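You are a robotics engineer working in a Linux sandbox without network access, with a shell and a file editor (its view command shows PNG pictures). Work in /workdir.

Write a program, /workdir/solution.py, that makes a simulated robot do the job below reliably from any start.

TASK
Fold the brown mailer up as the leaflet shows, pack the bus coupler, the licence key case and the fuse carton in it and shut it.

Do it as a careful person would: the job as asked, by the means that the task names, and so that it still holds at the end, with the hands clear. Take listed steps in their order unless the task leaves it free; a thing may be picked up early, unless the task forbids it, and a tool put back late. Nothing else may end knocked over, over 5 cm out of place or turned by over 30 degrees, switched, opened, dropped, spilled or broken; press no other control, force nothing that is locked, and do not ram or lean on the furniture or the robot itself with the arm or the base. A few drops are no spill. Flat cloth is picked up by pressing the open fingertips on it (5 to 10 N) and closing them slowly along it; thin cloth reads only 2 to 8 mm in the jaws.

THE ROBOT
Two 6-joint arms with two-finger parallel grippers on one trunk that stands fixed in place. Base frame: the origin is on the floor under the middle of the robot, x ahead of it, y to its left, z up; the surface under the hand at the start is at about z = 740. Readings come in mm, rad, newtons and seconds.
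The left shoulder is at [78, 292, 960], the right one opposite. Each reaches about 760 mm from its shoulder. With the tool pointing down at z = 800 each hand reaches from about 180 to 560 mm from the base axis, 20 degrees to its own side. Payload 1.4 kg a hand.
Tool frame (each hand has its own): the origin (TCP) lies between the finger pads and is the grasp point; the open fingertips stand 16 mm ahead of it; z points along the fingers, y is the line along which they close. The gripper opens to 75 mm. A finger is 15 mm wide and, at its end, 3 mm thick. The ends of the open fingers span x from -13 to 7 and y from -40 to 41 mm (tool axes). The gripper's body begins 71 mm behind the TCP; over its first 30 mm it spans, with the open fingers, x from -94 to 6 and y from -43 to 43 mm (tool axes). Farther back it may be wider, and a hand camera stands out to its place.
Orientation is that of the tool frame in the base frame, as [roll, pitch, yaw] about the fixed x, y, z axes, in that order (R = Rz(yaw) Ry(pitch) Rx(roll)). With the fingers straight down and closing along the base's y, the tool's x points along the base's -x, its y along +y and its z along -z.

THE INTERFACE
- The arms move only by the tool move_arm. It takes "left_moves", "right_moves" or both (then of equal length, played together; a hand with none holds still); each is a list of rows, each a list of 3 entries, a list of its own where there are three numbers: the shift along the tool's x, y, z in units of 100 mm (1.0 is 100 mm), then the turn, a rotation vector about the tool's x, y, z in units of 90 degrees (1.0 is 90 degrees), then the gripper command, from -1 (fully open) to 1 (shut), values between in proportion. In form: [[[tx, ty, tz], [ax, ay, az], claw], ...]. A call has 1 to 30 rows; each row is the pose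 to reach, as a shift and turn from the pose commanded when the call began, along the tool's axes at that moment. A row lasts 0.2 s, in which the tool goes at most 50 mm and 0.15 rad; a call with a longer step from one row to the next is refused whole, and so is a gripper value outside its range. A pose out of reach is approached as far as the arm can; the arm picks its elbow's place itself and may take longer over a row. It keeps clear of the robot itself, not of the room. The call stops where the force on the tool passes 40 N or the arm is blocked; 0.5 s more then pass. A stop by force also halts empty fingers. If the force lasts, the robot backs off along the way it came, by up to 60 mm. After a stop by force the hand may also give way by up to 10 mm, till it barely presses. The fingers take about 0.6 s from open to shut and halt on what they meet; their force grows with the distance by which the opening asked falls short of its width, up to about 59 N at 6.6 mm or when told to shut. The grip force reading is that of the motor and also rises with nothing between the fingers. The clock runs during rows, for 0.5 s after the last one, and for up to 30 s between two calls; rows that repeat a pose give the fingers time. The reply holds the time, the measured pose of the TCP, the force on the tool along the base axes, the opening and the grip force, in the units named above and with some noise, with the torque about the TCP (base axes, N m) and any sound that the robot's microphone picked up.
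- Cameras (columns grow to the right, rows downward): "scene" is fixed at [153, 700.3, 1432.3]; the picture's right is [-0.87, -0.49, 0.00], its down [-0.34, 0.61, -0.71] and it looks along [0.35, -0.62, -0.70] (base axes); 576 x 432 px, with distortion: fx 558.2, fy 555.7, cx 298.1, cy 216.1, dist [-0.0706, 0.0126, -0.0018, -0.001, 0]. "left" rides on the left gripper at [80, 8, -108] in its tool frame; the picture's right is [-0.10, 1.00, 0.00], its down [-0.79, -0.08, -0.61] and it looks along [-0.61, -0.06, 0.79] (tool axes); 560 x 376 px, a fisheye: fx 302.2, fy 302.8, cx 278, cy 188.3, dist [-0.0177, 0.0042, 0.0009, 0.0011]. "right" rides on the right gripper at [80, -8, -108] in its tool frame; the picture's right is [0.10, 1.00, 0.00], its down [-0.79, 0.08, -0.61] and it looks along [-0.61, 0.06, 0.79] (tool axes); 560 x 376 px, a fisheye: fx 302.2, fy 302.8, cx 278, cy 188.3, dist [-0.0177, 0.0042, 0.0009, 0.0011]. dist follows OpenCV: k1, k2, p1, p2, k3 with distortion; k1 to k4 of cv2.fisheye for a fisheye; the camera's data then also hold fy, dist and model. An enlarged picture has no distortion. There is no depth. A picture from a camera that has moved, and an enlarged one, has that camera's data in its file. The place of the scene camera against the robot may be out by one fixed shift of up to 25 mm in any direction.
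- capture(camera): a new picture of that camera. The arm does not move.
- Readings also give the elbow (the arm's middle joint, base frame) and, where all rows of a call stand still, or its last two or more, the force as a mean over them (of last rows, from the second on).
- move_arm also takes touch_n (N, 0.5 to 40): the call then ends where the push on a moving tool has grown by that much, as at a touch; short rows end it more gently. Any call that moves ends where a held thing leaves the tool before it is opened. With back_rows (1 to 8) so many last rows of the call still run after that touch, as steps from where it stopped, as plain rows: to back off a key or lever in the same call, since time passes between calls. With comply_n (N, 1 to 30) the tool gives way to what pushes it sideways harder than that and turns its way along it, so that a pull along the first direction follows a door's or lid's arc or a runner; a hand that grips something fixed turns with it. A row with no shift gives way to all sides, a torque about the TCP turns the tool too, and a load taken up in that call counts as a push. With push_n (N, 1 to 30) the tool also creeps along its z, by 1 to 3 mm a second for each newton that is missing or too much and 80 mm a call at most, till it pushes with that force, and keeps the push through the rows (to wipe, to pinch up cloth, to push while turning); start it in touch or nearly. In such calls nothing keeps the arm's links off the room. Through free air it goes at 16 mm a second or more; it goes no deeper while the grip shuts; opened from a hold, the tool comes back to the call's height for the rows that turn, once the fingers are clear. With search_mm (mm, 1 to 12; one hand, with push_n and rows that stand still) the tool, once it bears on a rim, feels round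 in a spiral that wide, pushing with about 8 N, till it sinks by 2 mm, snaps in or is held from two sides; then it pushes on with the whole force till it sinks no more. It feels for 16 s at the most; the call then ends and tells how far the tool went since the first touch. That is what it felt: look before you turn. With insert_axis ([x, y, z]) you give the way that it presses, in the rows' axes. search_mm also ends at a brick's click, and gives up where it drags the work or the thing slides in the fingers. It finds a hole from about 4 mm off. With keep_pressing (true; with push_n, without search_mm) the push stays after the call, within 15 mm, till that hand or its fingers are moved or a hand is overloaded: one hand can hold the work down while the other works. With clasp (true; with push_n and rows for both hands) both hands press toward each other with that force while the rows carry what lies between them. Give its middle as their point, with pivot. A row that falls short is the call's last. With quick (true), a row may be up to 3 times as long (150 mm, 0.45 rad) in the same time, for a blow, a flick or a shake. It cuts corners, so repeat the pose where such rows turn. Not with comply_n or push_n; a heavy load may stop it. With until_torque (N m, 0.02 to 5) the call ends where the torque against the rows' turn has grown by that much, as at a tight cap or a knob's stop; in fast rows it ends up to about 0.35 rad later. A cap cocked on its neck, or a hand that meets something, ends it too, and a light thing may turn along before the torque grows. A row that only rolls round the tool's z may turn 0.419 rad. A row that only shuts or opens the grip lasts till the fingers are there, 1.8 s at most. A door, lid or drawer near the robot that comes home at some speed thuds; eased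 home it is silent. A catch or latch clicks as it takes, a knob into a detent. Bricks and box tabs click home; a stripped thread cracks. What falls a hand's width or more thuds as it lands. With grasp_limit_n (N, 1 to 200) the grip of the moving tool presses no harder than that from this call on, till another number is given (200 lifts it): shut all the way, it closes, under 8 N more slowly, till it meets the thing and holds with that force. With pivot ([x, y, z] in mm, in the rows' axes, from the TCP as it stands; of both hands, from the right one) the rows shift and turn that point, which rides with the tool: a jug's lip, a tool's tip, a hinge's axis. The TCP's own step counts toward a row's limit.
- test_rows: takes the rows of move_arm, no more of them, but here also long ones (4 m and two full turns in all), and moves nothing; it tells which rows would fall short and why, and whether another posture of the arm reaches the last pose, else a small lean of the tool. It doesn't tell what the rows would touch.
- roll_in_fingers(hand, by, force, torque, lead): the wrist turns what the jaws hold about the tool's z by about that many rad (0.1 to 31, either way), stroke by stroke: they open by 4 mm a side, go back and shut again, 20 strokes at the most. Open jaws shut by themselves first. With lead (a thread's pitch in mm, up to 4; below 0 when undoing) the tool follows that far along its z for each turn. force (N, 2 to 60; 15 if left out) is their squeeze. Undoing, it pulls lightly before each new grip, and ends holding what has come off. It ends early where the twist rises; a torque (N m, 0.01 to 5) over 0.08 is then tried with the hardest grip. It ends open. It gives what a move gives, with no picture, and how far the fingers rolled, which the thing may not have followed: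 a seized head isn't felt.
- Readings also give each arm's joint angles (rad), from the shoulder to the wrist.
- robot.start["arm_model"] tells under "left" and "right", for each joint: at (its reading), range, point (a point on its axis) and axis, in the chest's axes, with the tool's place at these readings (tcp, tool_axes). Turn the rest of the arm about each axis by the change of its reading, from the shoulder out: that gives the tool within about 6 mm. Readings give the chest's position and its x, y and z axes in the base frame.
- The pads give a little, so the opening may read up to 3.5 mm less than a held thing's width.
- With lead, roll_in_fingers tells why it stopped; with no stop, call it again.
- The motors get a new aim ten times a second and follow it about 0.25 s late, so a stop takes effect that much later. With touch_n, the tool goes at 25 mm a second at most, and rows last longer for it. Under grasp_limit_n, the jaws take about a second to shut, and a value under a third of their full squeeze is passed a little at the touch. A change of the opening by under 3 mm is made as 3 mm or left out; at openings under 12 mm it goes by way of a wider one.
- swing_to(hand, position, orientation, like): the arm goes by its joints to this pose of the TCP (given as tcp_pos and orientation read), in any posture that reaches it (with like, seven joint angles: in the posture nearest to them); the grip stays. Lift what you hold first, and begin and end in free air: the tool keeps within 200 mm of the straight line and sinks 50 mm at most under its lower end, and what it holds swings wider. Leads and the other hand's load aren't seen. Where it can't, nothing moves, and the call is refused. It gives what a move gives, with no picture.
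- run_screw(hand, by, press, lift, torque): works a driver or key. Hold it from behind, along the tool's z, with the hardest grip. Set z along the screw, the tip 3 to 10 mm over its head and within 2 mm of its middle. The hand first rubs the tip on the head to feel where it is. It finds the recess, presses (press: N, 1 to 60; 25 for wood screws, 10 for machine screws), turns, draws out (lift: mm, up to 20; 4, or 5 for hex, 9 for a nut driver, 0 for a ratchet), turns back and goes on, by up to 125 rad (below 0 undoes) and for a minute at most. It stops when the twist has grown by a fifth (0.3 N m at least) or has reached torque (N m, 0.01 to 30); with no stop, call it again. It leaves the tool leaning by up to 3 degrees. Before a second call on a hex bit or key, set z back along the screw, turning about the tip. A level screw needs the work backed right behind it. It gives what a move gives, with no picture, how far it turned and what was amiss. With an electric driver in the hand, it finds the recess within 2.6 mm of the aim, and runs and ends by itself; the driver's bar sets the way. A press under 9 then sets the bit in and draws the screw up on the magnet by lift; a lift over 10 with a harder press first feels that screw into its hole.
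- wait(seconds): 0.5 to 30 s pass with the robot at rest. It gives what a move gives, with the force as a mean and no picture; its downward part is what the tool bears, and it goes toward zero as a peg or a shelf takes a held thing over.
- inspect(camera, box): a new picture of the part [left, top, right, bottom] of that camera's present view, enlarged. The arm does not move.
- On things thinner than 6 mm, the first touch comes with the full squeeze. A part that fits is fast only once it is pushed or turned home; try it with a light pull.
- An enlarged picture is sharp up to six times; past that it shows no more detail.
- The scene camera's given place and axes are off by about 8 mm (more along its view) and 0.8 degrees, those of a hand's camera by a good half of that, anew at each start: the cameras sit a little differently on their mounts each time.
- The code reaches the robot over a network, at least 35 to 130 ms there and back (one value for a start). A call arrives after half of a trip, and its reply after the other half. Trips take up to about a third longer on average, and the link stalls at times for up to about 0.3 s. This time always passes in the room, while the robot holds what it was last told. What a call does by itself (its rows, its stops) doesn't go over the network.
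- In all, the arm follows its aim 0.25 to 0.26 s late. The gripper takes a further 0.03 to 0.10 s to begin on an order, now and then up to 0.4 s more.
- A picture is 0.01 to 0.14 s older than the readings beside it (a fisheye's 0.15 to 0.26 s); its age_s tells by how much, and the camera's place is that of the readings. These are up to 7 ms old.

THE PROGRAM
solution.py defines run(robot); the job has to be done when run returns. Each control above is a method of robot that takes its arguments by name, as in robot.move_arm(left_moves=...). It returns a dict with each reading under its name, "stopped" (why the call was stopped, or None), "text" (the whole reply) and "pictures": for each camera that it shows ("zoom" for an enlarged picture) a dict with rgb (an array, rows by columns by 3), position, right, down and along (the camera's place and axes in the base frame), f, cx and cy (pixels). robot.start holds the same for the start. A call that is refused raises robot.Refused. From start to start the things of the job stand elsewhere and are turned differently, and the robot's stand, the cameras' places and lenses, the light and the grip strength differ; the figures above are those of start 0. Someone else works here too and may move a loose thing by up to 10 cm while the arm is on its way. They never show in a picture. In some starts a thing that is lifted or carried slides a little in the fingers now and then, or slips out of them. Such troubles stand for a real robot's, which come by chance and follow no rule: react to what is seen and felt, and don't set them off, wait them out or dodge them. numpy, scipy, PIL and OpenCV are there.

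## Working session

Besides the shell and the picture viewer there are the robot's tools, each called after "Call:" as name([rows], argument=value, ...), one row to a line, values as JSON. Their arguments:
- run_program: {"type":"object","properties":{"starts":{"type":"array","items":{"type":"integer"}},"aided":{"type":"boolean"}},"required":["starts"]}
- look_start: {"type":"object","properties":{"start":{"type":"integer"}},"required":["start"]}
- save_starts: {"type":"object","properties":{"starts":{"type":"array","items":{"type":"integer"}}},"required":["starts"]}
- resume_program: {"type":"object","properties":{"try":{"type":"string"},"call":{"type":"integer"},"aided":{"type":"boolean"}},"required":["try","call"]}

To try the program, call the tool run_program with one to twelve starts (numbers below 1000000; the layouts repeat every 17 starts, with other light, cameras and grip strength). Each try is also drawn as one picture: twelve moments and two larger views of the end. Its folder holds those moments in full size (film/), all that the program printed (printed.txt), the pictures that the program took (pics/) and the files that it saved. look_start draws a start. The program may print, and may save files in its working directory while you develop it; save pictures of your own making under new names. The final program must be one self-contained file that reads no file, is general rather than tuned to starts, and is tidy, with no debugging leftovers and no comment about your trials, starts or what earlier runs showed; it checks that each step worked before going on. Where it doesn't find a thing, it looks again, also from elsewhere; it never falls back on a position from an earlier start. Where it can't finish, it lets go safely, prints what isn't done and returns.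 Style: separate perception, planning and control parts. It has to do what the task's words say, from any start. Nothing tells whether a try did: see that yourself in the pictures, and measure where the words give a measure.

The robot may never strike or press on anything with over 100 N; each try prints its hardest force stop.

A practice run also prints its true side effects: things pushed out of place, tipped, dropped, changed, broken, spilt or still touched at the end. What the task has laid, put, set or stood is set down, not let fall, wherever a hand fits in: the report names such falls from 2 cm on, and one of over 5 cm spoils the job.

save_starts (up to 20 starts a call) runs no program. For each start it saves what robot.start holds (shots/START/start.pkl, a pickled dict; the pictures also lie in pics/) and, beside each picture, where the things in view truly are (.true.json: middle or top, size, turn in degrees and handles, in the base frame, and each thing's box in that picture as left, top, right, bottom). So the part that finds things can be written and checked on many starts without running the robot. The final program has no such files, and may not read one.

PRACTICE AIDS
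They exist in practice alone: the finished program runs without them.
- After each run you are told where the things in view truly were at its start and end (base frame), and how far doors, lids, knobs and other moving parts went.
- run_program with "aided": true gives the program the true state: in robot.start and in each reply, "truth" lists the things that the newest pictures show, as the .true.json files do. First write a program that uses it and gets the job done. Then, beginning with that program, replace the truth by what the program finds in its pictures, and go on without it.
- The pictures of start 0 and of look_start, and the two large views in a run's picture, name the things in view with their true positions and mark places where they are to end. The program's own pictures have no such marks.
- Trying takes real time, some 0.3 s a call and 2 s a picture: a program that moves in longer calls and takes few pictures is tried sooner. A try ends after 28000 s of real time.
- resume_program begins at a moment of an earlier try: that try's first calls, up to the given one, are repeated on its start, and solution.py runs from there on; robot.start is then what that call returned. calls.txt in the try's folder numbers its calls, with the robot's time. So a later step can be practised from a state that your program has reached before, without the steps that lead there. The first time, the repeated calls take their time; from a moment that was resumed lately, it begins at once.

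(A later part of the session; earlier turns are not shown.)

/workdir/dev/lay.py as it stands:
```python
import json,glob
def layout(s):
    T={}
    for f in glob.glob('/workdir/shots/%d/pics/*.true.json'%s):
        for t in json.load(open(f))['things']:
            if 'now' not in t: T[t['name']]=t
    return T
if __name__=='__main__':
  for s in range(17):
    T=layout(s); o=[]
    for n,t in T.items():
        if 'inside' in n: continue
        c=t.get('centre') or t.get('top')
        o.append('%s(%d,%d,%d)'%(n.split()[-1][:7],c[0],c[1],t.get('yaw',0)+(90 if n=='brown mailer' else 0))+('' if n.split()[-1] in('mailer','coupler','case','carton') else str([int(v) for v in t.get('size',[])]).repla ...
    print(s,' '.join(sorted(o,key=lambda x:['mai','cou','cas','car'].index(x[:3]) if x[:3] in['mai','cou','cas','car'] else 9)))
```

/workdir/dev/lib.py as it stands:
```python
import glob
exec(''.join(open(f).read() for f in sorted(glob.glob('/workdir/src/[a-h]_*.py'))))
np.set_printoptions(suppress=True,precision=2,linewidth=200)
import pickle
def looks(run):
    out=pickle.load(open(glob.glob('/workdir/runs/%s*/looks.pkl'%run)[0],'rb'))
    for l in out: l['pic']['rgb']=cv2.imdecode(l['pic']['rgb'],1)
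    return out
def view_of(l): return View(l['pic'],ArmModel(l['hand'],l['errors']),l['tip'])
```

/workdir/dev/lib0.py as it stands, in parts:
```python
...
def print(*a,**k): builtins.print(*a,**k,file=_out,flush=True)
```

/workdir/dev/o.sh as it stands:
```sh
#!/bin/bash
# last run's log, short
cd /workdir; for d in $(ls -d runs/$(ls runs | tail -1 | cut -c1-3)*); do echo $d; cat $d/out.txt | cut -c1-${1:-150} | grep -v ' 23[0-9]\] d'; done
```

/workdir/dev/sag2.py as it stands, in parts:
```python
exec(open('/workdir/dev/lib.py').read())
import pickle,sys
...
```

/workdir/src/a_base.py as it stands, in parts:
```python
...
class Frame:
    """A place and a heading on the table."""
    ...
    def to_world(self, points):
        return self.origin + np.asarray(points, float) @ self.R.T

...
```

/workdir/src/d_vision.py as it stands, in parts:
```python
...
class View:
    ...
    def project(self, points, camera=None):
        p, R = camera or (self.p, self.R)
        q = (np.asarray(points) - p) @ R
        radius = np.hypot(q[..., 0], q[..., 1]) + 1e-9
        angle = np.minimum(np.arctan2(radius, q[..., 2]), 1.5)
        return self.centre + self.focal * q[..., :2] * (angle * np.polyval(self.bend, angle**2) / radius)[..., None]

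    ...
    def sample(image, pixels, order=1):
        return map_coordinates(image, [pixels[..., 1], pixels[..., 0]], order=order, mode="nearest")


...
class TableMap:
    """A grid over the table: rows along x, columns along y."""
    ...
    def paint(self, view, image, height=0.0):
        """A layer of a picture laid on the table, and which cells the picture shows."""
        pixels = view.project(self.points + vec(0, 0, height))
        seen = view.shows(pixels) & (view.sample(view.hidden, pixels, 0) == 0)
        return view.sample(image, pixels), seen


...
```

Call:
run_program(starts=[0,3,8,9,10,16], aided=true)

```text
start 0: the program ran to its end; ended at 76 s after 51 calls; force stops 0; side effects: none; picture: runs/077_start0/film.png
truly, at the start (base frame, mm): brown mailer middle [322.0, 86.0, 741.0], turned -57.0 degrees; bus coupler middle [506.0, -125.0, 748.0], turned 82.0 degrees; brown mailer inside top [325.0, 89.0, 743.0], turned -57.0 degrees; licence key case middle [243.0, -199.0, 748.0], turned 92.0 degrees; fuse carton middle [509.0, 365.0, 748.0], turned 171.0 degrees; brown mailer right front ear middle [308.0, -50.0, 741.0], turned to -0.0 degrees (shut 90.0, open 0.0); brown mailer right outer wall middle [389.0, -18.0, 741.0], turned to -0.0 degrees (shut 90.0, open 0.0); brown mailer right wall top middle [410.0, -51.0, 741.0], turned to -0.0 degrees (shut 90.0, open 0.0); brown mailer right inner wall middle [430.0, -82.0, 741.0], turned to -0.0 degrees (shut 90.0, open 0.0); brown mailer front wall middle [249.0, 40.0, 741.0], turned to 0.0 degrees (shut 90.0, open 0.0); brown mailer left outer wall middle [255.0, 191.0, 741.0], turned to -0.0 degrees (shut 90.0, open 0.0); brown mailer right back ear middle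 [452.0, 42.0, 741.0], turned to 0.0 degrees (shut 90.0, open 0.0); brown mailer left wall top middle [234.0, 223.0, 741.0], turned to -0.0 degrees (shut 90.0, open 0.0); brown mailer left back ear middle [336.0, 223.0, 741.0], turned to 0.0 degrees (shut 90.0, open 0.0); brown mailer left inner wall middle [214.0, 255.0, 741.0], turned to -0.0 degrees (shut 90.0, open 0.0); brown mailer left front ear middle [192.0, 131.0, 741.0], turned to -0.0 degrees (shut 90.0, open 0.0)
truly, at the end (base frame, mm): brown mailer middle [322.0, 86.0, 741.0], turned -57.0 degrees; bus coupler middle [506.0, -125.0, 748.0], turned 82.0 degrees; brown mailer inside top [325.0, 89.0, 743.0], turned -57.0 degrees; licence key case middle [243.0, -199.0, 748.0], turned 92.0 degrees; fuse carton middle [509.0, 365.0, 748.0], turned 171.0 degrees; brown mailer left inner wall middle [214.0, 255.0, 742.0], turned to -0.0 degrees (shut 90.0, open 0.0); folded blue t-shirt middle [396.0, -412.0, 771.0], turned -89.0 degrees; earplugs middle [202.0, -460.0, 762.0], turned -90.0 degrees; brown mailer left wall top middle [234.0, 223.0, 742.0], turned to 0.1 degrees (shut 90.0, open 0.0); brown mailer left back ear middle [336.0, 223.0, 742.0], turned to 0.0 degrees (shut 90.0, open 0.0); folded blue t-shirt middle [398.0, -408.0, 750.0], turned -91.0 degrees; brown mailer left outer wall middle [255.0, 191.0, 741.0], turned to -0.0 degrees (shut 90.0, open 0.0); brown mailer left lid wing middle [411.0, 266.0, 742.0], turned to 0.0 degrees (shut 90.0, open 0.0); brown mailer left front ear middle [192.0, 131.0, 742.0], turned to 0.0 degrees (shut 90.0, open 0.0); brown mailer back wall middle [395.0, 134.0, 742.0], turned to 0.0 degrees (shut 90.0, open 0.0); brown mailer lid middle [467.0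, 180.0, 741.0], turned to -0.0 degrees (shut 90.0, open 0.0)
truly, parts that move: brown mailer right front ear turns from 90 (shut) to 0 (open) degrees: -0 at the start, -0 to -0 on the way, 0 at the end; brown mailer right outer wall turns from 90 (shut) to 0 (open) degrees: -0 at the start, -0 to -0 on the way, -0 at the end; brown mailer right wall top turns from 90 (shut) to 0 (open) degrees: -0 at the start, -0 to -0 on the way, 0 at the end; brown mailer right inner wall turns from 90 (shut) to 0 (open) degrees: -0 at the start, -0 to -0 on the way, -0 at the end; brown mailer front wall turns from 90 (shut) to 0 (open) degrees: 0 at the start, 0 to 0 on the way, 0 at the end; brown mailer left outer wall turns from 90 (shut) to 0 (open) degrees: -0 at the start, -0 to -0 on the way, -0 at the end; brown mailer right back ear turns from 90 (shut) to 0 (open) degrees: 0 at the start, 0 to 0 on the way, 0 at the end; brown mailer left wall top turns from 90 (shut) to 0 (open) degrees: -0 at the start, -0 to 0.1 on the way, 0.1 at the end

start 3: the program ran to its end; ended at 74 s after 51 calls; force stops 0; side effects: none; picture: runs/077_start3/film.png
truly, at the start (base frame, mm): brown mailer middle [353.0, 79.0, 741.0], turned -114.0 degrees; bus coupler middle [523.0, -154.0, 748.0], turned 22.0 degrees; brown mailer inside top [357.0, 78.0, 743.0], turned -114.0 degrees; licence key case middle [311.0, -207.0, 748.0], turned -157.0 degrees; fuse carton middle [613.0, 320.0, 748.0], turned -33.0 degrees; brown mailer right inner wall middle [271.0, -104.0, 741.0], turned to -0.0 degrees (shut 90.0, open 0.0); brown mailer right wall top middle [286.0, -69.0, 741.0], turned to -0.0 degrees (shut 90.0, open 0.0); brown mailer right outer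 wall middle [302.0, -34.0, 741.0], turned to -0.0 degrees (shut 90.0, open 0.0); brown mailer front wall middle [274.0, 115.0, 741.0], turned to 0.0 degrees (shut 90.0, open 0.0); brown mailer right back ear middle [387.0, -54.0, 741.0], turned to 0.0 degrees (shut 90.0, open 0.0); brown mailer left front ear middle [319.0, 213.0, 741.0], turned to -0.0 degrees (shut 90.0, open 0.0); brown mailer left outer wall middle [404.0, 193.0, 741.0], turned to -0.0 degrees (shut 90.0, open 0.0); brown mailer right front ear middle [231.0, 16.0, 741.0], turned to -0.0 degrees (shut 90.0, open 0.0); brown mailer right lid wing middle [467.0, -85.0, 741.0], turned to 0.0 degrees (shut 90.0, open 0.0); brown mailer back wall middle [433.0, 44.0, 741.0], turned to -0.0 degrees (shut 90.0, open 0.0); brown mailer left wall top middle [420.0, 228.0, 741.0], turned to -0.0 degrees (shut 90.0, open 0.0)
truly, at the end (base frame, mm): brown mailer middle [353.0, 79.0, 742.0], turned -114.0 degrees; bus coupler middle [523.0, -154.0, 748.0], turned 22.0 degrees; brown mailer inside top [357.0, 78.0, 743.0], turned -114.0 degrees; licence key case middle [311.0, -207.0, 748.0], turned -157.0 degrees; fuse carton middle [613.0, 320.0, 748.0], turned -33.0 degrees; brown mailer left front ear middle [319.0, 213.0, 742.0], turned to 0.0 degrees (shut 90.0, open 0.0); brown mailer left inner wall middle [435.0, 263.0, 742.0], turned to -0.0 degrees (shut 90.0, open 0.0); brown mailer left wall top middle [420.0, 228.0, 741.0], turned to 0.0 degrees (shut 90.0, open 0.0); brown mailer left outer wall middle [404.0, 193.0, 741.0], turned to -0.0 degrees (shut 90.0, open 0.0); earplugs middle [302.0, -560.0, 762.0], turned -90.0 degrees; brown mailer front wall middle [274.0, 115.0, 742.0], turned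 to 0.0 degrees (shut 90.0, open 0.0); brown mailer right inner wall middle [271.0, -104.0, 742.0], turned to -0.0 degrees (shut 90.0, open 0.0); brown mailer right wall top middle [286.0, -69.0, 742.0], turned to 0.1 degrees (shut 90.0, open 0.0); folded blue t-shirt middle [495.0, -512.0, 771.0], turned -89.0 degrees; brown mailer left back ear middle [475.0, 143.0, 742.0], turned to 0.0 degrees (shut 90.0, open 0.0); folded blue t-shirt middle [498.0, -508.0, 750.0], turned -91.0 degrees
truly, parts that move: brown mailer right inner wall turns from 90 (shut) to 0 (open) degrees: -0 at the start, -0 to -0 on the way, -0 at the end; brown mailer right wall top turns from 90 (shut) to 0 (open) degrees: -0 at the start, -0 to 0.1 on the way, 0.1 at the end; brown mailer right outer wall turns from 90 (shut) to 0 (open) degrees: -0 at the start, -0 to -0 on the way, -0 at the end; brown mailer front wall turns from 90 (shut) to 0 (open) degrees: 0 at the start, 0 to 0 on the way, 0 at the end; brown mailer right back ear turns from 90 (shut) to 0 (open) degrees: 0 at the start, 0 to 0 on the way, 0 at the end; brown mailer left front ear turns from 90 (shut) to 0 (open) degrees: -0 at the start, -0 to -0 on the way, 0 at the end; brown mailer left outer wall turns from 90 (shut) to 0 (open) degrees: -0 at the start, -0 to -0 on the way, -0 at the end; brown mailer right front ear turns from 90 (shut) to 0 (open) degrees: -0 at the start, -0 to -0 on the way, 0 at the end

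start 8: the program ran to its end; ended at 73 s after 51 calls; force stops 0; side effects: none; picture: runs/077_start8/film.png
truly, at the start (base frame, mm): brown mailer middle [350.0, -95.0, 741.0], turned -68.0 degrees; bus coupler middle [263.0, -373.0, 748.0], turned 20.0 degrees; brown mailer inside top [354.0, -94.0, 743.0], turned -68.0 degrees; licence key case middle [538.0, -314.0, 748.0], turned 62.0 degrees; fuse carton middle [331.0, 236.0, 748.0], turned 119.0 degrees; brown mailer right inner wall middle [425.0, -281.0, 741.0], turned to -0.0 degrees (shut 90.0, open 0.0); brown mailer right wall top middle [411.0, -246.0, 741.0], turned to -0.0 degrees (shut 90.0, open 0.0); brown mailer right front ear middle [311.0, -227.0, 741.0], turned to -0.0 degrees (shut 90.0, open 0.0); brown mailer right outer wall middle [396.0, -210.0, 741.0], turned to -0.0 degrees (shut 90.0, open 0.0); brown mailer left outer wall middle [304.0, 20.0, 741.0], turned to -0.0 degrees (shut 90.0, open 0.0); brown mailer left wall top middle [289.0, 56.0, 741.0], turned to -0.0 degrees (shut 90.0, open 0.0); brown mailer left front ear middle [230.0, -27.0, 741.0], turned to -0.0 degrees (shut 90.0, open 0.0); brown mailer left inner wall middle [275.0, 91.0, 741.0], turned to -0.0 degrees (shut 90.0, open 0.0); brown mailer left back ear middle [389.0, 37.0, 741.0], turned to 0.0 degrees (shut 90.0, open 0.0); brown mailer right back ear middle [470.0, -163.0, 741.0], turned to 0.0 degrees (shut 90.0, open 0.0); brown mailer front wall middle [270.0, -128.0, 741.0], turned to 0.0 degrees (shut 90.0, open 0.0)
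truly, at the end (base frame, mm): brown mailer middle [350.0, -95.0, 742.0], turned -68.0 degrees; bus coupler middle [263.0, -373.0, 748.0], turned 20.0 degrees; brown mailer inside top [354.0, -94.0, 743.0], turned -68.0 degrees; fuse carton middle [331.0, 236.0, 748.0], turned 119.0 degrees; brown mailer right front ear middle [311.0, -227.0, 742.0], turned to 0.0 degrees (shut 90.0, open 0.0); brown mailer right inner wall middle [425.0, -281.0, 742.0], turned to -0.0 degrees (shut 90.0, open 0.0); brown mailer right wall top middle [411.0, -246.0, 741.0], turned to 0.0 degrees (shut 90.0, open 0.0); brown mailer right outer wall middle [396.0, -210.0, 741.0], turned to -0.0 degrees (shut 90.0, open 0.0); brown mailer front wall middle [270.0, -128.0, 742.0], turned to 0.0 degrees (shut 90.0, open 0.0); brown mailer left inner wall middle [275.0, 91.0, 742.0], turned to -0.0 degrees (shut 90.0, open 0.0); folded blue t-shirt middle [395.0, -562.0, 771.0], turned -89.0 degrees; black terminal plug middle [465.0, 482.0, 751.0], turned -96.0 degrees; folded blue t-shirt middle [398.0, -558.0, 750.0], turned -91.0 degrees; earplugs middle [202.0, -610.0, 762.0], turned -90.0 degrees; brown mailer right back ear middle [470.0, -163.0, 742.0], turned to 0.0 degrees (shut 90.0, open 0.0); brown mailer left wall top middle [289.0, 56.0, 741.0], turned to 0.0 degrees (shut 90.0, open 0.0)
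truly, parts that move: brown mailer right inner wall turns from 90 (shut) to 0 (open) degrees: -0 at the start, -0 to -0 on the way, -0 at the end; brown mailer right wall top turns from 90 (shut) to 0 (open) degrees: -0 at the start, -0 to -0 on the way, 0 at the end; brown mailer right front ear turns from 90 (shut) to 0 (open) degrees: -0 at the start, -0 to -0 on the way, 0 at the end; brown mailer right outer wall turns from 90 (shut) to 0 (open) degrees: -0 at the start, -0 to -0 on the way, -0 at the end; brown mailer left outer wall turns from 90 (shut) to 0 (open) degrees: -0 at the start, -0 to -0 on the way, -0 at the end; brown mailer left wall top turns from 90 (shut) to 0 (open) degrees: -0 at the start, -0 to -0 on the way, 0 at the end; brown mailer left front ear turns from 90 (shut) to 0 (open) degrees: -0 at the start, -0 to -0 on the way, 0 at the end; brown mailer left inner wall turns from 90 (shut) to 0 (open) degrees: -0 at the start, -0 to -0 on the way, -0 at the end

start 9: the program ran to its end; ended at 78 s after 51 calls; force stops 0; side effects: none; picture: runs/077_start9/film.png
truly, at the start (base frame, mm): brown mailer middle [403.0, 153.0, 741.0], turned -62.0 degrees; bus coupler middle [359.0, -181.0, 748.0], turned -37.0 degrees; brown mailer inside top [407.0, 155.0, 743.0], turned -62.0 degrees; licence key case middle [547.0, -155.0, 748.0], turned -163.0 degrees; fuse carton middle [697.0, 395.0, 748.0], turned 154.0 degrees; brown mailer left front ear middle [277.0, 208.0, 741.0], turned to -0.0 degrees (shut 90.0, open 0.0); brown mailer right front ear middle [379.0, 18.0, 741.0], turned to -0.0 degrees (shut 90.0, open 0.0); brown mailer front wall middle [327.0, 112.0, 741.0], turned to 0.0 degrees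 (shut 90.0, open 0.0); brown mailer left outer wall middle [345.0, 262.0, 741.0], turned to -0.0 degrees (shut 90.0, open 0.0); brown mailer left wall top middle [326.0, 297.0, 741.0], turned to -0.0 degrees (shut 90.0, open 0.0); brown mailer left inner wall middle [309.0, 330.0, 741.0], turned to -0.0 degrees (shut 90.0, open 0.0); brown mailer right outer wall middle [462.0, 44.0, 741.0], turned to -0.0 degrees (shut 90.0, open 0.0); brown mailer left back ear middle [428.0, 288.0, 741.0], turned to 0.0 degrees (shut 90.0, open 0.0); brown mailer right wall top middle [480.0, 9.0, 741.0], turned to -0.0 degrees (shut 90.0, open 0.0); brown mailer back wall middle [480.0, 194.0, 741.0], turned to -0.0 degrees (shut 90.0, open 0.0); brown mailer right inner wall middle [498.0, -24.0, 741.0], turned to -0.0 degrees (shut 90.0, open 0.0)
truly, at the end (base frame, mm): brown mailer middle [403.0, 153.0, 741.0], turned -62.0 degrees; bus coupler middle [359.0, -181.0, 748.0], turned -37.0 degrees; brown mailer inside top [407.0, 155.0, 743.0], turned -62.0 degrees; licence key case middle [547.0, -155.0, 748.0], turned -163.0 degrees; fuse carton middle [697.0, 395.0, 748.0], turned 154.0 degrees; brown mailer left inner wall middle [309.0, 330.0, 742.0], turned to -0.0 degrees (shut 90.0, open 0.0); brown mailer left wall top middle [326.0, 296.0, 742.0], turned to 0.0 degrees (shut 90.0, open 0.0); earplugs middle [302.0, -460.0, 762.0], turned -90.0 degrees; brown mailer left outer wall middle [345.0, 262.0, 741.0], turned to -0.0 degrees (shut 90.0, open 0.0); brown mailer left front ear middle [277.0, 208.0, 742.0], turned to 0.0 degrees (shut 90.0, open 0.0); brown mailer left back ear middle [428.0, 288.0, 742.0], turned to 0.0 degrees (shut 90.0, open 0.0); folded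 blue t-shirt middle [496.0, -412.0, 771.0], turned -89.0 degrees; brown mailer front wall middle [327.0, 112.0, 742.0], turned to 0.0 degrees (shut 90.0, open 0.0); folded blue t-shirt middle [498.0, -408.0, 750.0], turned -91.0 degrees; brown mailer left lid wing middle [506.0, 325.0, 741.0], turned to -0.0 degrees (shut 90.0, open 0.0); brown mailer back wall middle [480.0, 194.0, 741.0], turned to -0.0 degrees (shut 90.0, open 0.0)
truly, parts that move: brown mailer left front ear turns from 90 (shut) to 0 (open) degrees: -0 at the start, -0 to -0 on the way, 0 at the end; brown mailer right front ear turns from 90 (shut) to 0 (open) degrees: -0 at the start, -0 to -0 on the way, 0 at the end; brown mailer front wall turns from 90 (shut) to 0 (open) degrees: 0 at the start, 0 to 0 on the way, 0 at the end; brown mailer left outer wall turns from 90 (shut) to 0 (open) degrees: -0 at the start, -0 to -0 on the way, -0 at the end; brown mailer left wall top turns from 90 (shut) to 0 (open) degrees: -0 at the start, -0 to -0 on the way, 0 at the end; brown mailer left inner wall turns from 90 (shut) to 0 (open) degrees: -0 at the start, -0 to -0 on the way, -0 at the end; brown mailer right outer wall turns from 90 (shut) to 0 (open) degrees: -0 at the start, -0 to -0 on the way, -0 at the end; brown mailer left back ear turns from 90 (shut) to 0 (open) degrees: 0 at the start, 0 to 0 on the way, 0 at the end

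start 10: the program ran to its end; ended at 73 s after 51 calls; force stops 0; side effects: none; picture: runs/077_start10/film.png
truly, at the start (base frame, mm): brown mailer middle [407.0, 117.0, 741.0], turned -96.0 degrees; bus coupler middle [555.0, -187.0, 748.0], turned 165.0 degrees; brown mailer inside top [411.0, 117.0, 743.0], turned -96.0 degrees; licence key case middle [351.0, -192.0, 748.0], turned -108.0 degrees; fuse carton middle [566.0, 302.0, 748.0], turned -129.0 degrees; earplugs middle [302.0, -460.0, 762.0], turned -90.0 degrees; brown mailer left front ear middle [333.0, 233.0, 741.0], turned to -0.0 degrees (shut 90.0, open 0.0); brown mailer left outer wall middle [419.0, 240.0, 741.0], turned to -0.0 degrees (shut 90.0, open 0.0); brown mailer front wall middle [321.0, 126.0, 741.0], turned to 0.0 degrees (shut 90.0, open 0.0); brown mailer left wall top middle [423.0, 279.0, 741.0], turned to -0.0 degrees (shut 90.0, open 0.0); brown mailer left inner wall middle [427.0, 317.0, 741.0], turned to -0.0 degrees (shut 90.0, open 0.0); brown mailer left back ear middle [503.0, 216.0, 741.0], turned to 0.0 degrees (shut 90.0, open 0.0); folded blue t-shirt middle [495.0, -412.0, 771.0], turned -89.0 degrees; brown mailer back wall middle [494.0, 108.0, 741.0], turned to -0.0 degrees (shut 90.0, open 0.0); brown mailer right front ear middle [312.0, 18.0, 741.0], turned to -0.0 degrees (shut 90.0, open 0.0); folded blue t-shirt middle [498.0, -408.0, 750.0], turned -91.0 degrees
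truly, at the end (base frame, mm): brown mailer middle [407.0, 117.0, 741.0], turned -96.0 degrees; bus coupler middle [555.0, -187.0, 748.0], turned 165.0 degrees; brown mailer inside top [411.0, 117.0, 743.0], turned -96.0 degrees; licence key case middle [351.0, -192.0, 748.0], turned -108.0 degrees; fuse carton middle [566.0, 302.0, 748.0], turned -129.0 degrees; earplugs middle [302.0, -460.0, 762.0], turned -90.0 degrees; brown mailer left front ear middle [333.0, 233.0, 742.0], turned to 0.0 degrees (shut 90.0, open 0.0); brown mailer left inner wall middle [427.0, 317.0, 742.0], turned to -0.0 degrees (shut 90.0, open 0.0); brown mailer left wall top middle [423.0, 279.0, 741.0], turned to 0.0 degrees (shut 90.0, open 0.0); brown mailer left outer wall middle [419.0, 240.0, 741.0], turned to -0.0 degrees (shut 90.0, open 0.0); folded blue t-shirt middle [495.0, -412.0, 771.0], turned -89.0 degrees; brown mailer front wall middle [321.0, 126.0, 742.0], turned to 0.0 degrees (shut 90.0, open 0.0); folded blue t-shirt middle [498.0, -408.0, 750.0], turned -91.0 degrees; brown mailer left back ear middle [503.0, 216.0, 742.0], turned to 0.0 degrees (shut 90.0, open 0.0); brown mailer right inner wall middle [388.0, -83.0, 742.0], turned to -0.0 degrees (shut 90.0, open 0.0); brown mailer right wall top middle [391.0, -45.0, 742.0], turned to 0.0 degrees (shut 90.0, open 0.0)
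truly, parts that move: brown mailer left front ear turns from 90 (shut) to 0 (open) degrees: -0 at the start, -0 to -0 on the way, 0 at the end; brown mailer left outer wall turns from 90 (shut) to 0 (open) degrees: -0 at the start, -0 to -0 on the way, -0 at the end; brown mailer front wall turns from 90 (shut) to 0 (open) degrees: 0 at the start, 0 to 0 on the way, 0 at the end; brown mailer left wall top turns from 90 (shut) to 0 (open) degrees: -0 at the start, -0 to -0 on the way, 0 at the end; brown mailer left inner wall turns from 90 (shut) to 0 (open) degrees: -0 at the start, -0 to -0 on the way, -0 at the end; brown mailer left back ear turns from 90 (shut) to 0 (open) degrees: 0 at the start, 0 to 0 on the way, 0 at the end; brown mailer back wall turns from 90 (shut) to 0 (open) degrees: -0 at the start, -0 to -0 on the way, 0 at the end; brown mailer right front ear turns from 90 (shut) to 0 (open) degrees: -0 at the start, -0 to -0 on the way, 0 at the end

start 16: the program ran to its end; ended at 75 s after 51 calls; force stops 0; side effects: none; picture: runs/077_start16/film.png
truly, at the start (base frame, mm): brown mailer middle [294.0, -49.0, 741.0], turned -112.0 degrees; bus coupler middle [287.0, -300.0, 748.0], turned 95.0 degrees; brown mailer inside top [297.0, -50.0, 743.0], turned -112.0 degrees; licence key case middle [456.0, -303.0, 748.0], turned 50.0 degrees; fuse carton middle [599.0, 262.0, 748.0], turned -145.0 degrees; brown mailer right back ear middle [332.0, -181.0, 741.0], turned to 0.0 degrees (shut 90.0, open 0.0); brown mailer right inner wall middle [217.0, -234.0, 741.0], turned to -0.0 degrees (shut 90.0, open 0.0); brown mailer right wall top middle [231.0, -199.0, 741.0], turned to -0.0 degrees (shut 90.0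, open 0.0); brown mailer right lid wing middle [413.0, -209.0, 741.0], turned to 0.0 degrees (shut 90.0, open 0.0); brown mailer left front ear middle [256.0, 84.0, 741.0], turned to -0.0 degrees (shut 90.0, open 0.0); brown mailer right outer wall middle [246.0, -163.0, 741.0], turned to -0.0 degrees (shut 90.0, open 0.0); brown mailer left outer wall middle [341.0, 66.0, 741.0], turned to -0.0 degrees (shut 90.0, open 0.0); brown mailer front wall middle [214.0, -15.0, 741.0], turned to 0.0 degrees (shut 90.0, open 0.0); brown mailer left wall top middle [356.0, 102.0, 741.0], turned to -0.0 degrees (shut 90.0, open 0.0); brown mailer left inner wall middle [370.0, 137.0, 741.0], turned to -0.0 degrees (shut 90.0, open 0.0); brown mailer left back ear middle [414.0, 18.0, 741.0], turned to 0.0 degrees (shut 90.0, open 0.0)
truly, at the end (base frame, mm): brown mailer middle [294.0, -49.0, 742.0], turned -112.0 degrees; bus coupler middle [287.0, -300.0, 748.0], turned 95.0 degrees; brown mailer inside top [297.0, -50.0, 743.0], turned -112.0 degrees; licence key case middle [456.0, -303.0, 748.0], turned 50.0 degrees; fuse carton middle [599.0, 262.0, 748.0], turned -145.0 degrees; brown mailer right inner wall middle [217.0, -234.0, 742.0], turned to -0.0 degrees (shut 90.0, open 0.0); brown mailer right wall top middle [231.0, -199.0, 742.0], turned to 0.0 degrees (shut 90.0, open 0.0); brown mailer right back ear middle [332.0, -181.0, 742.0], turned to 0.0 degrees (shut 90.0, open 0.0); brown mailer right outer wall middle [246.0, -163.0, 741.0], turned to -0.0 degrees (shut 90.0, open 0.0); brown mailer right lid wing middle [413.0, -209.0, 742.0], turned to 0.0 degrees (shut 90.0, open 0.0); earplugs middle [252.0, -560.0, 762.0], turned -90.0 degrees; brown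 mailer left inner wall middle [370.0, 137.0, 742.0], turned to -0.0 degrees (shut 90.0, open 0.0); folded blue t-shirt middle [445.0, -512.0, 771.0], turned -89.0 degrees; brown mailer right front ear middle [173.0, -115.0, 742.0], turned to 0.0 degrees (shut 90.0, open 0.0); folded blue t-shirt middle [448.0, -508.0, 750.0], turned -91.0 degrees; brown mailer left wall top middle [356.0, 102.0, 741.0], turned to 0.0 degrees (shut 90.0, open 0.0)
truly, parts that move: brown mailer right back ear turns from 90 (shut) to 0 (open) degrees: 0 at the start, 0 to 0 on the way, 0 at the end; brown mailer right inner wall turns from 90 (shut) to 0 (open) degrees: -0 at the start, -0 to -0 on the way, -0 at the end; brown mailer right wall top turns from 90 (shut) to 0 (open) degrees: -0 at the start, -0 to -0 on the way, 0 at the end; brown mailer right lid wing turns from 90 (shut) to 0 (open) degrees: 0 at the start, 0 to 0 on the way, 0 at the end; brown mailer left front ear turns from 90 (shut) to 0 (open) degrees: -0 at the start, -0 to -0 on the way, 0 at the end; brown mailer right outer wall turns from 90 (shut) to 0 (open) degrees: -0 at the start, -0 to -0 on the way, -0 at the end; brown mailer left outer wall turns from 90 (shut) to 0 (open) degrees: -0 at the start, -0 to -0 on the way, -0 at the end; brown mailer front wall turns from 90 (shut) to 0 (open) degrees: 0 at the start, 0 to 0 on the way, 0 at the end
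```

```bash
cd /workdir; dev/o.sh 220
```

```text
runs/077_start0
(313.3, 75.2, 32.4 deg) (322.0, 86.0, 33.0 deg)
(319.1, 87.2, 32.7 deg) (322.0, 86.0, 33.0 deg) [14] [np.float64(742.9955095154775), np.float64(743.1240448420318)]
gauge [-2.9  1.2 -0.3]
== checkpoint cal call 51 t=76 (319.1, 87.2, 32.7 deg) (322.0, 86.0, 33.0 deg) 
runs/077_start10
(418.0, 120.8, -7.2 deg) (407.0, 117.0, -6.0 deg)
(395.8, 116.7, -5.6 deg) (407.0, 117.0, -6.0 deg) [14] [np.float64(742.6666170776076), np.float64(743.2716183743553)]
gauge [-11.2  -0.3   0.4]
== checkpoint cal call 51 t=73 (395.8, 116.7, -5.6 deg) (407.0, 117.0, -6.0 deg) 
runs/077_start16
(294.5, -44.4, -20.9 deg) (294.0, -49.0, -22.0 deg)
(288.1, -48.6, -22.7 deg) (294.0, -49.0, -22.0 deg) [14] [np.float64(743.0454708102802), np.float64(742.8156668172251)]
gauge [-5.9  0.4 -0.7]
== checkpoint cal call 51 t=75 (288.1, -48.6, -22.7 deg) (294.0, -49.0, -22.0 deg) 
runs/077_start3
(345.6, 71.6, -19.4 deg) (353.0, 79.0, -24.0 deg)
(354.3, 85.4, -24.1 deg) (353.0, 79.0, -24.0 deg) [14] [np.float64(742.8160690330125), np.float64(743.1484361889065)]
gauge [ 1.3  6.4 -0.1]
== checkpoint cal call 51 t=74 (354.3, 85.4, -24.1 deg) (353.0, 79.0, -24.0 deg) 
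runs/077_start8
(344.1, -112.9, 24.8 deg) (350.0, -95.0, 22.0 deg)
(354.6, -92.7, 22.3 deg) (350.0, -95.0, 22.0 deg) [14] [np.float64(743.3520400010897), np.float64(742.9868971897013)]
gauge [4.6 2.3 0.3]
== checkpoint cal call 51 t=73 (354.6, -92.7, 22.3 deg) (350.0, -95.0, 22.0 deg) 
runs/077_start9
(411.5, 169.1, 28.2 deg) (403.0, 153.0, 28.0 deg)
(396.5, 153.8, 27.9 deg) (403.0, 153.0, 28.0 deg) [14] [np.float64(742.81460777457), np.float64(743.372441628102)]
gauge [-6.5  0.8 -0.1]
== checkpoint cal call 51 t=78 (396.5, 153.8, 27.9 deg) (403.0, 153.0, 28.0 deg) 
```

```bash
cd /workdir; cat > dev/t3.py <<'E'
exec(open('/workdir/dev/lib.py').read())
ims=[]
for s in (0,3,8,9,10,16):
    L=[l for l in looks('077_start%d'%s) if l['tag']=='survey']; V=[view_of(l) for l in L]
    g=TableMap(3.0,(100,850),(-640,640)); free=np.zeros(g.points.shape[:2]); rgb=np.zeros(free.shape+(3,)); n=np.zeros(free.shape)
    for v in V:
        t,seen=g.paint(v,v.table); free=np.maximum(free,t*seen)
        w=seen/(1+(np.linalg.norm(g.points[...,:2]-v.p[:2],axis=-1)/150)**6)
        for c in range(3): rgb[...,c]+=g.paint(v,v.rgb[...,c])[0]*w
        n+=w
    rgb=(rgb/(n[...,None]+1e-12)).clip(0,255)
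    ims.append(np.vstack([rgb[::-1,::-1,::-1],np.repeat(free[::-1,::-1,None]*255,3,2)]).astype(np.uint8))
cv2.imwrite('/workdir/tmp/m.png',np.vstack([np.hstack(ims[:3]),np.hstack(ims[3:])]))
E
python3 dev/t3.py
```

```text
(no output)
```

View /workdir/tmp/m.png

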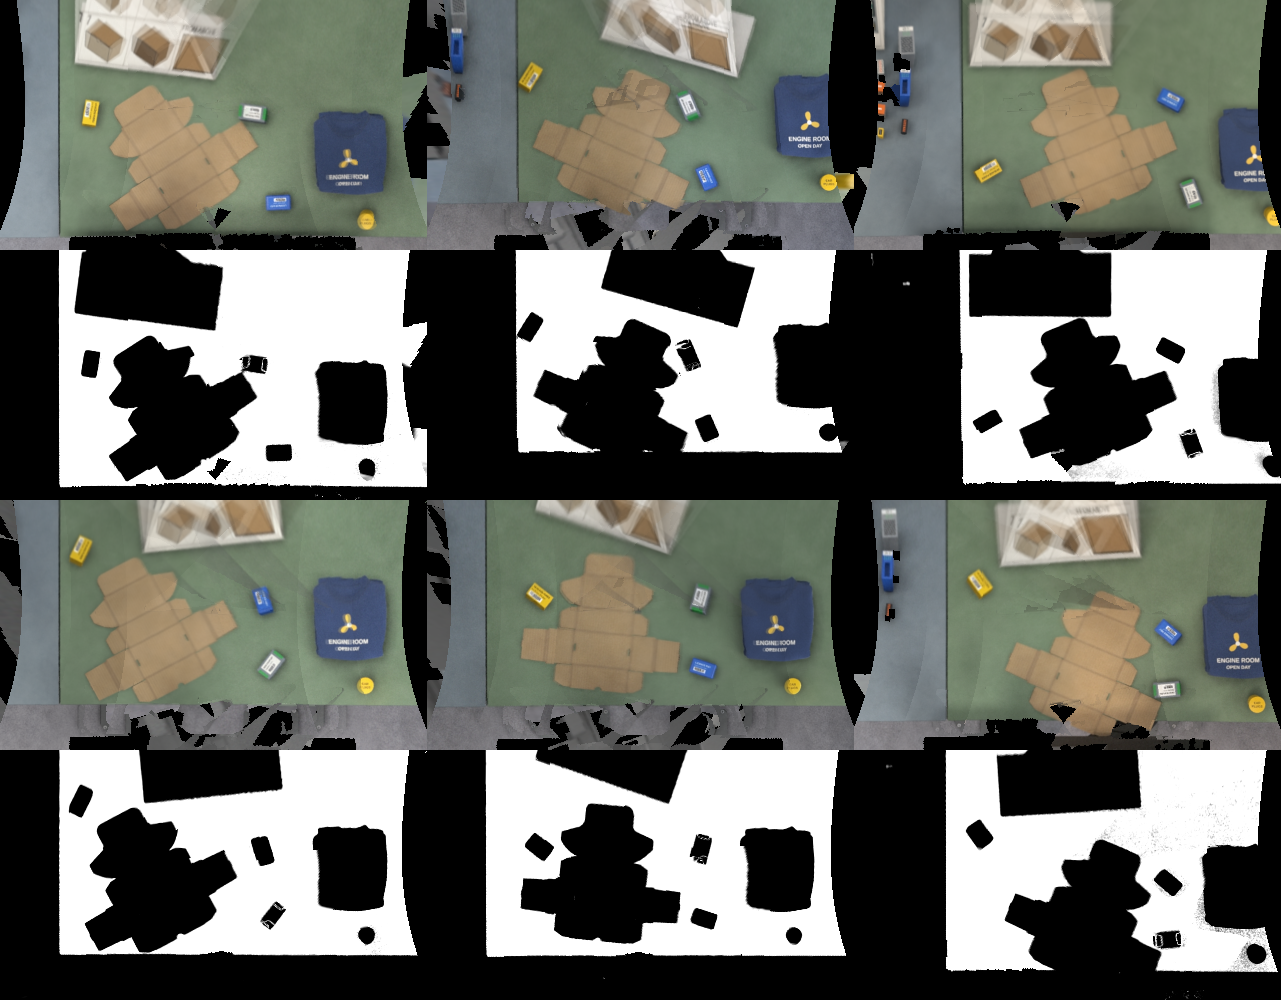

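```bash
cd /workdir; cat > dev/t3.py <<'E'
exec(open('/workdir/dev/lib.py').read())
exec(open('/workdir/dev/lay.py').read().split("if __name__")[0])
crops=[]
for s in (0,3,8,9,10,16):
    L=[l for l in looks('077_start%d'%s) if l['tag']=='survey']; V=[view_of(l) for l in L]; T=layout(s); g=L[0]['gauge']
    o=[]
    for n in ('bus coupler','licence key case','fuse carton'):
        t=T[n]; f=Frame(t['centre'][0]+g[0],t['centre'][1]+g[1],t['yaw']); l,w,h=t['size']
        v=min(V,key=lambda v:np.linalg.norm(v.project(f.to_world((0,0,16)))-(278,70)))
        P={'end':[(a*(l/2-6),b,16) for a in(-1,1) for b in(-6,0,6)],'side':[(b,a*(w/2-3),16) for a in(-1,1) for b in(-15,0,15)]}
        for k,p in P.items():
            px=v.project(f.to_world(p)); o.append('%s.%s(%.2f %.2f %.2f)'%(n.split()[-1][:3],k,*[np.median(v.sample(i,px)) for i in(v.red,v.yellow,v.light)]))
        px=v.project(f.to_world([(a,b,16) for a in range(-20,21,4) for b in range(-14,15,4)])); li=v.sample(v.light,px); k=li>np.percentile(li,90)
        o.append('w(%.2f %.2f %.2f)'%tuple(np.median(v.sample(i,px[k])) for i in(v.red,v.yellow,v.light)))
    print(s,' '.join(o))
    v=V[3]; k=v.table>.9; print('   table %.2f %.2f %.2f'%tuple(np.median(i[k]) for i in(v.red,v.yellow,v.light)),end=' ')
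    k=(v.yellow<-.3)&(v.light<.9); print('navy %.2f %.2f %.2f'%tuple(np.median(i[k]) for i in(v.red,v.yellow,v.light)),end=' ')
    k=v.hidden>0; print('finger %.2f %.2f'%tuple(np.percentile(v.light[k],(50,90))),end=' ')
    v=V[4]; px=v.project([(500,560,740),(400,540,740)]); print('grey',[np.round(v.sample(i,px),2) for i in(v.red,v.yellow,v.light)])
E
python3 dev/t3.py
```

```text
0 cou.end(-0.67 0.50 0.74) cou.side(-0.05 0.01 0.95) w(0.01 0.02 1.68) cas.end(-0.28 -0.49 0.98) cas.side(-0.29 -0.42 0.80) w(-0.06 -0.14 1.43) car.end(0.16 1.17 1.12) car.side(0.10 0.63 1.17) w(0.05 0.25 1.43)
   table -0.12 0.21 0.91 navy -0.19 -0.35 0.57 finger 0.50 0.60 grey [array([-0.09, -0.08], dtype=float32), array([-0.06, -0.05], dtype=float32), array([0.94, 0.98], dtype=float32)]
3 cou.end(-0.73 0.44 0.74) cou.side(-0.08 -0.07 0.90) w(-0.00 -0.02 1.77) cas.end(-0.48 -0.61 0.95) cas.side(-0.41 -0.51 0.82) w(-0.10 -0.18 1.55) car.end(0.04 0.66 0.99) car.side(0.18 1.24 1.13) w(0.06 0.24 1.42)
   table -0.16 0.16 0.92 navy -0.22 -0.39 0.63 finger 0.50 0.65 grey [array([-0.08, -0.09], dtype=float32), array([-0.04, -0.04], dtype=float32), array([0.92, 0.98], dtype=float32)]
8 cou.end(-0.62 0.48 0.75) cou.side(-0.03 0.05 0.99) w(0.02 0.05 1.71) cas.end(-0.49 -0.55 0.83) cas.side(-0.38 -0.48 0.83) w(-0.03 -0.06 1.38) car.end(0.20 1.22 1.09) car.side(0.18 1.01 1.10) w(0.06 0.13 1.46)
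   table -0.12 0.23 0.85 navy -0.46 -0.55 0.83 finger 0.47 0.60 grey [array([ 0.14, -0.06], dtype=float32), array([ 0.17, -0.03], dtype=float32), array([0.58, 0.96], dtype=float32)]
9 cou.end(-0.60 0.42 0.89) cou.side(-0.04 -0.02 1.20) w(0.00 0.03 1.79) cas.end(-0.49 -0.58 0.86) cas.side(-0.36 -0.47 0.83) w(-0.06 -0.11 1.38) car.end(0.15 1.16 1.07) car.side(0.12 0.86 1.15) w(0.04 0.15 1.48)
   table -0.14 0.19 0.93 navy -0.19 -0.35 0.65 finger 0.48 0.66 grey [array([-0.08, -0.08], dtype=float32), array([-0.05, -0.03], dtype=float32), array([0.95, 1.  ], dtype=float32)]
10 cou.end(-0.76 0.51 0.75) cou.side(-0.05 -0.03 1.12) w(-0.01 -0.01 1.78) cas.end(-0.43 -0.58 1.02) cas.side(-0.44 -0.55 0.87) w(-0.11 -0.19 1.57) car.end(0.18 1.53 1.14) car.side(0.03 0.61 1.00) w(0.02 0.11 1.35)
   table -0.15 0.19 0.93 navy -0.21 -0.37 0.66 finger 0.51 0.68 grey [array([-0.08, -0.08], dtype=float32), array([-0.04, -0.05], dtype=float32), array([0.96, 1.  ], dtype=float32)]
16 cou.end(-0.41 0.36 0.87) cou.side(-0.02 -0.00 0.95) w(0.02 0.03 1.77) cas.end(-0.33 -0.42 0.86) cas.side(-0.36 -0.53 0.85) w(-0.11 -0.23 1.40) car.end(0.18 1.45 1.13) car.side(-0.01 0.37 0.91) w(0.07 0.32 1.39)
   table -0.11 0.23 0.85 navy -0.17 -0.33 0.60 finger 0.47 0.59 grey [array([-0.05, -0.07], dtype=float32), array([-0.05, -0.05], dtype=float32), array([0.83, 1.03], dtype=float32)]
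```

```bash
cd /workdir; for r in 075 074 072 071 070 069; do echo "== $r"; sed -n '/^def script/,$p' runs/${r}*/solution.py | cut -c1-220; done; cat runs/075*/out.txt | cut -c1-170 | tail -32
```

```text
== 075
def script(job,spy):
    SKIP.extend(['ear','inner','outer','top'])
    a=job.arms; b=job.box
    VERBOSE[0]=True
    a.swing(left=backed_off(on_lid('left',b,66,20),80)); a.move(left=on_lid('left',b,66,15)); a.move(step=5,left=on_lid('left',b,68,0,2.5))
    t=a.tip('right'); a.move(step=3,right=t._replace(gap=75.)); a.move(right=[backed_off(t,25)._replace(gap=75.),shifted(backed_off(t,70),vec(0,-60,0))._replace(gap=75.)])
    a.move(step=5,left=[on_lid('left',b,78,0,3),on_lid('left',b,88,0,3)])
    a.move(step=5,left=on_lid('left',b,92,0,4))
    a.move(step=5,left=on_lid('left',b,94,0,8)); a.wait(5)
    a.move(step=3,left=on_lid('left',b,90,0,0))
    a.move(step=3,left=on_lid('left',b,90,12,0))
    a.move(left=on_lid('left',b,90,60,0)); a.wait(10); log(spy.angles()); a.wait(20); log(spy.angles()); job.go_home()
== 074
def script(job,spy):
    SKIP.extend(['ear','inner','outer','top'])
    a=job.arms
    a.swing(left=job.box.pose(-20,170,190,tool_axes(-5,30,-90)))
    VERBOSE[0]=True; HZ[0]=('left',0)
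    job.shut_lid('right'); checkpoint('entry')
    t=a.tip('right'); a.move(step=3,right=raised(t,6)._replace(gap=75.)); a.move(right=raised(t,60)._replace(gap=75.)); a.wait(3)
    if spy.T['brown mailer lid']['now']<45: return
    p=job.box.pose(-20,0,74,tool_axes(-10,-20,90))
    a.move(right=raised(p,70)); a.move(step=8,right=raised(p,20));a.move(step=5,right=pressing(p,3)); a.move(step=5,right=pressing(p,8)); a.wait(3); a.move(step=5,right=raised(p,15)); a.move(right=raised(p,70)); a.wait(5
== 072
def script(job,spy):
    SKIP.extend(['ear','inner','outer','top'])
    job.leave_lid('left'); job.box=true_box(); job.hold_front('right',50); job.box=true_box(); VERBOSE[0]=True; job.fold_wing('left'); job.leave_front('right'); job.go_home('left');  job.box=true_box(); checkpoint('flaps
    ZOOM[0]=((0,0,100),150,235)
    job.shut_lid('right'); checkpoint('entry')
== 071
def script(job,spy):
    SKIP.extend(['ear','inner','outer','top'])
    job.clamp_lid('left'); job.box=true_box(); job.fold_wing('right'); VERBOSE[0]=True; job.fold_tuck('right'); checkpoint('tuck')
    job.leave_lid('left'); job.box=true_box(); job.hold_front('right',50); job.box=true_box(); job.fold_wing('left'); job.leave_front('right'); job.go_home('left');  job.box=true_box(); checkpoint('flaps')
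    ZOOM[0]=((0,0,100),150,235)
    job.shut_lid('right'); checkpoint('entry')
== 070
def script(job,spy):
    VERBOSE[0]=True
    g=GAUGE[0]
    def fr(n,turn=0):
        t=spy.T[n]; return Frame(t['centre'][0]+g[0],t['centre'][1]+g[1],wrap(t['yaw'],180)+turn)
    job.pack('left',fr('fuse carton'),40,0,34); job.go_home('left'); job.box=true_box()
    job.pack('right',fr('licence key case'),44,1,34); job.box=true_box()
    job.pack('right',fr('bus coupler'),46,2,14); job.go_home('right'); job.box=true_box()
    log([(n,spy.T[n]['centre'],spy.T[n]['yaw']) for n in ('fuse carton','licence key case','bus coupler')])
    checkpoint('packed')
    ZOOM[0]=((20,0,120),170,235)
    job.clamp_lid('left'); job.box=true_box(); job.fold_wing('right'); job.fold_tuck('right'); checkpoint('tuck')
== 069
def script(job,spy):
    VERBOSE[0]=True
    log(job.lock_side('left')); VERBOSE[0]=False; job.go_home('left')
    job.leave_front('right'); job.box=true_box(); checkpoint('left')
    job.hold_front('left',40); job.box=true_box(); VERBOSE[0]=True
    job.nudge_back('right'); job.box=true_box()
    job.raise_side('right');job.box=true_box(); job.roll_side('right'); job.box=true_box(); log(job.lock_side('right')); job.go_home('right')
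    job.leave_front('left'); job.box=true_box(); checkpoint('sides')
351 l [-30 107 179] d[-1  1  0] F[ 0.9 -1.7 -0.1] | B=91 F=88 llw=89 L=68 rlw=89 T=111 | [4 0 1] 1
352 l [-15  51 122] d[1 3 1] F[ 1.  -3.1 -1.3] | F=88 llw=89 L=68 rlw=89 T=111 | [4 0 1] 1
353 l [-16  53 101] d[ 1  5 -3] F[ 0.3 -2.7 -2.3] | F=88 llw=89 L=68 rlw=89 T=111 | [4 0 1] 1
354 r [-19 -22  86] d[ 3 -1  2] F[-0.1  0.3 -0.5] g75/75 | F=84 llw=89 L=68 rlw=89 T=102 | [3 0 1] 2
355 r [ -42 -110  140] d[ 2  2 -1] F[-1.6 -1.3  2.6] g75/75 | B=91 F=84 llw=89 L=68 rlw=89 T=102 | [3 0 1] 2
356 l [-23  53  76] d[ 1  5 -3] F[ 0.4 -2.7 -3.2] | B=91 F=84 llw=89 L=88 rlw=89 T=91 | [3 0 1] 2
357 l [-25  55  70] d[-1  7 -4] F[ 0.6 -3.6 -4.5] | B=91 F=84 llw=89 L=92 rlw=89 T=88 | [3 0 1] 2
358 l [-25  54  69] d[-2  6 -3] F[ 0.8 -4.  -8.8] | B=91 F=84 llw=89 L=92 rlw=89 T=88 | [3 0 1] 2
360 l [-27  50  72] d[-4  2 -4] F[ 0.7 -0.9  0.6] | B=91 F=84 llw=89 L=92 rlw=89 T=88 | [3 0 1] 2
361 l [-27  51  83] d[-4  3 -5] F[ 0.5 -0.5  0.8] | B=91 F=84 llw=89 L=92 rlw=89 T=88 | [3 0 1] 2
362 l [-27  49 133] d[-3  1 -4] F[ 0.4 -0.2  0.9] | F=84 llw=89 L=92 rlw=89 T=88 | [3 0 1] 2
F=84 llw=89 L=92 rlw=89 T=88
F=84 llw=89 L=92 rlw=89 T=88
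365 l [-148  311  237] d[0 0 2] F[ 0.2 -0.4 -1.6] r [-107 -349  237] d[ 0 -1  2] F[ 0.1  0.  -2.1] | llw=89 L=92 rlw=89 | [3 0 1] 2
```

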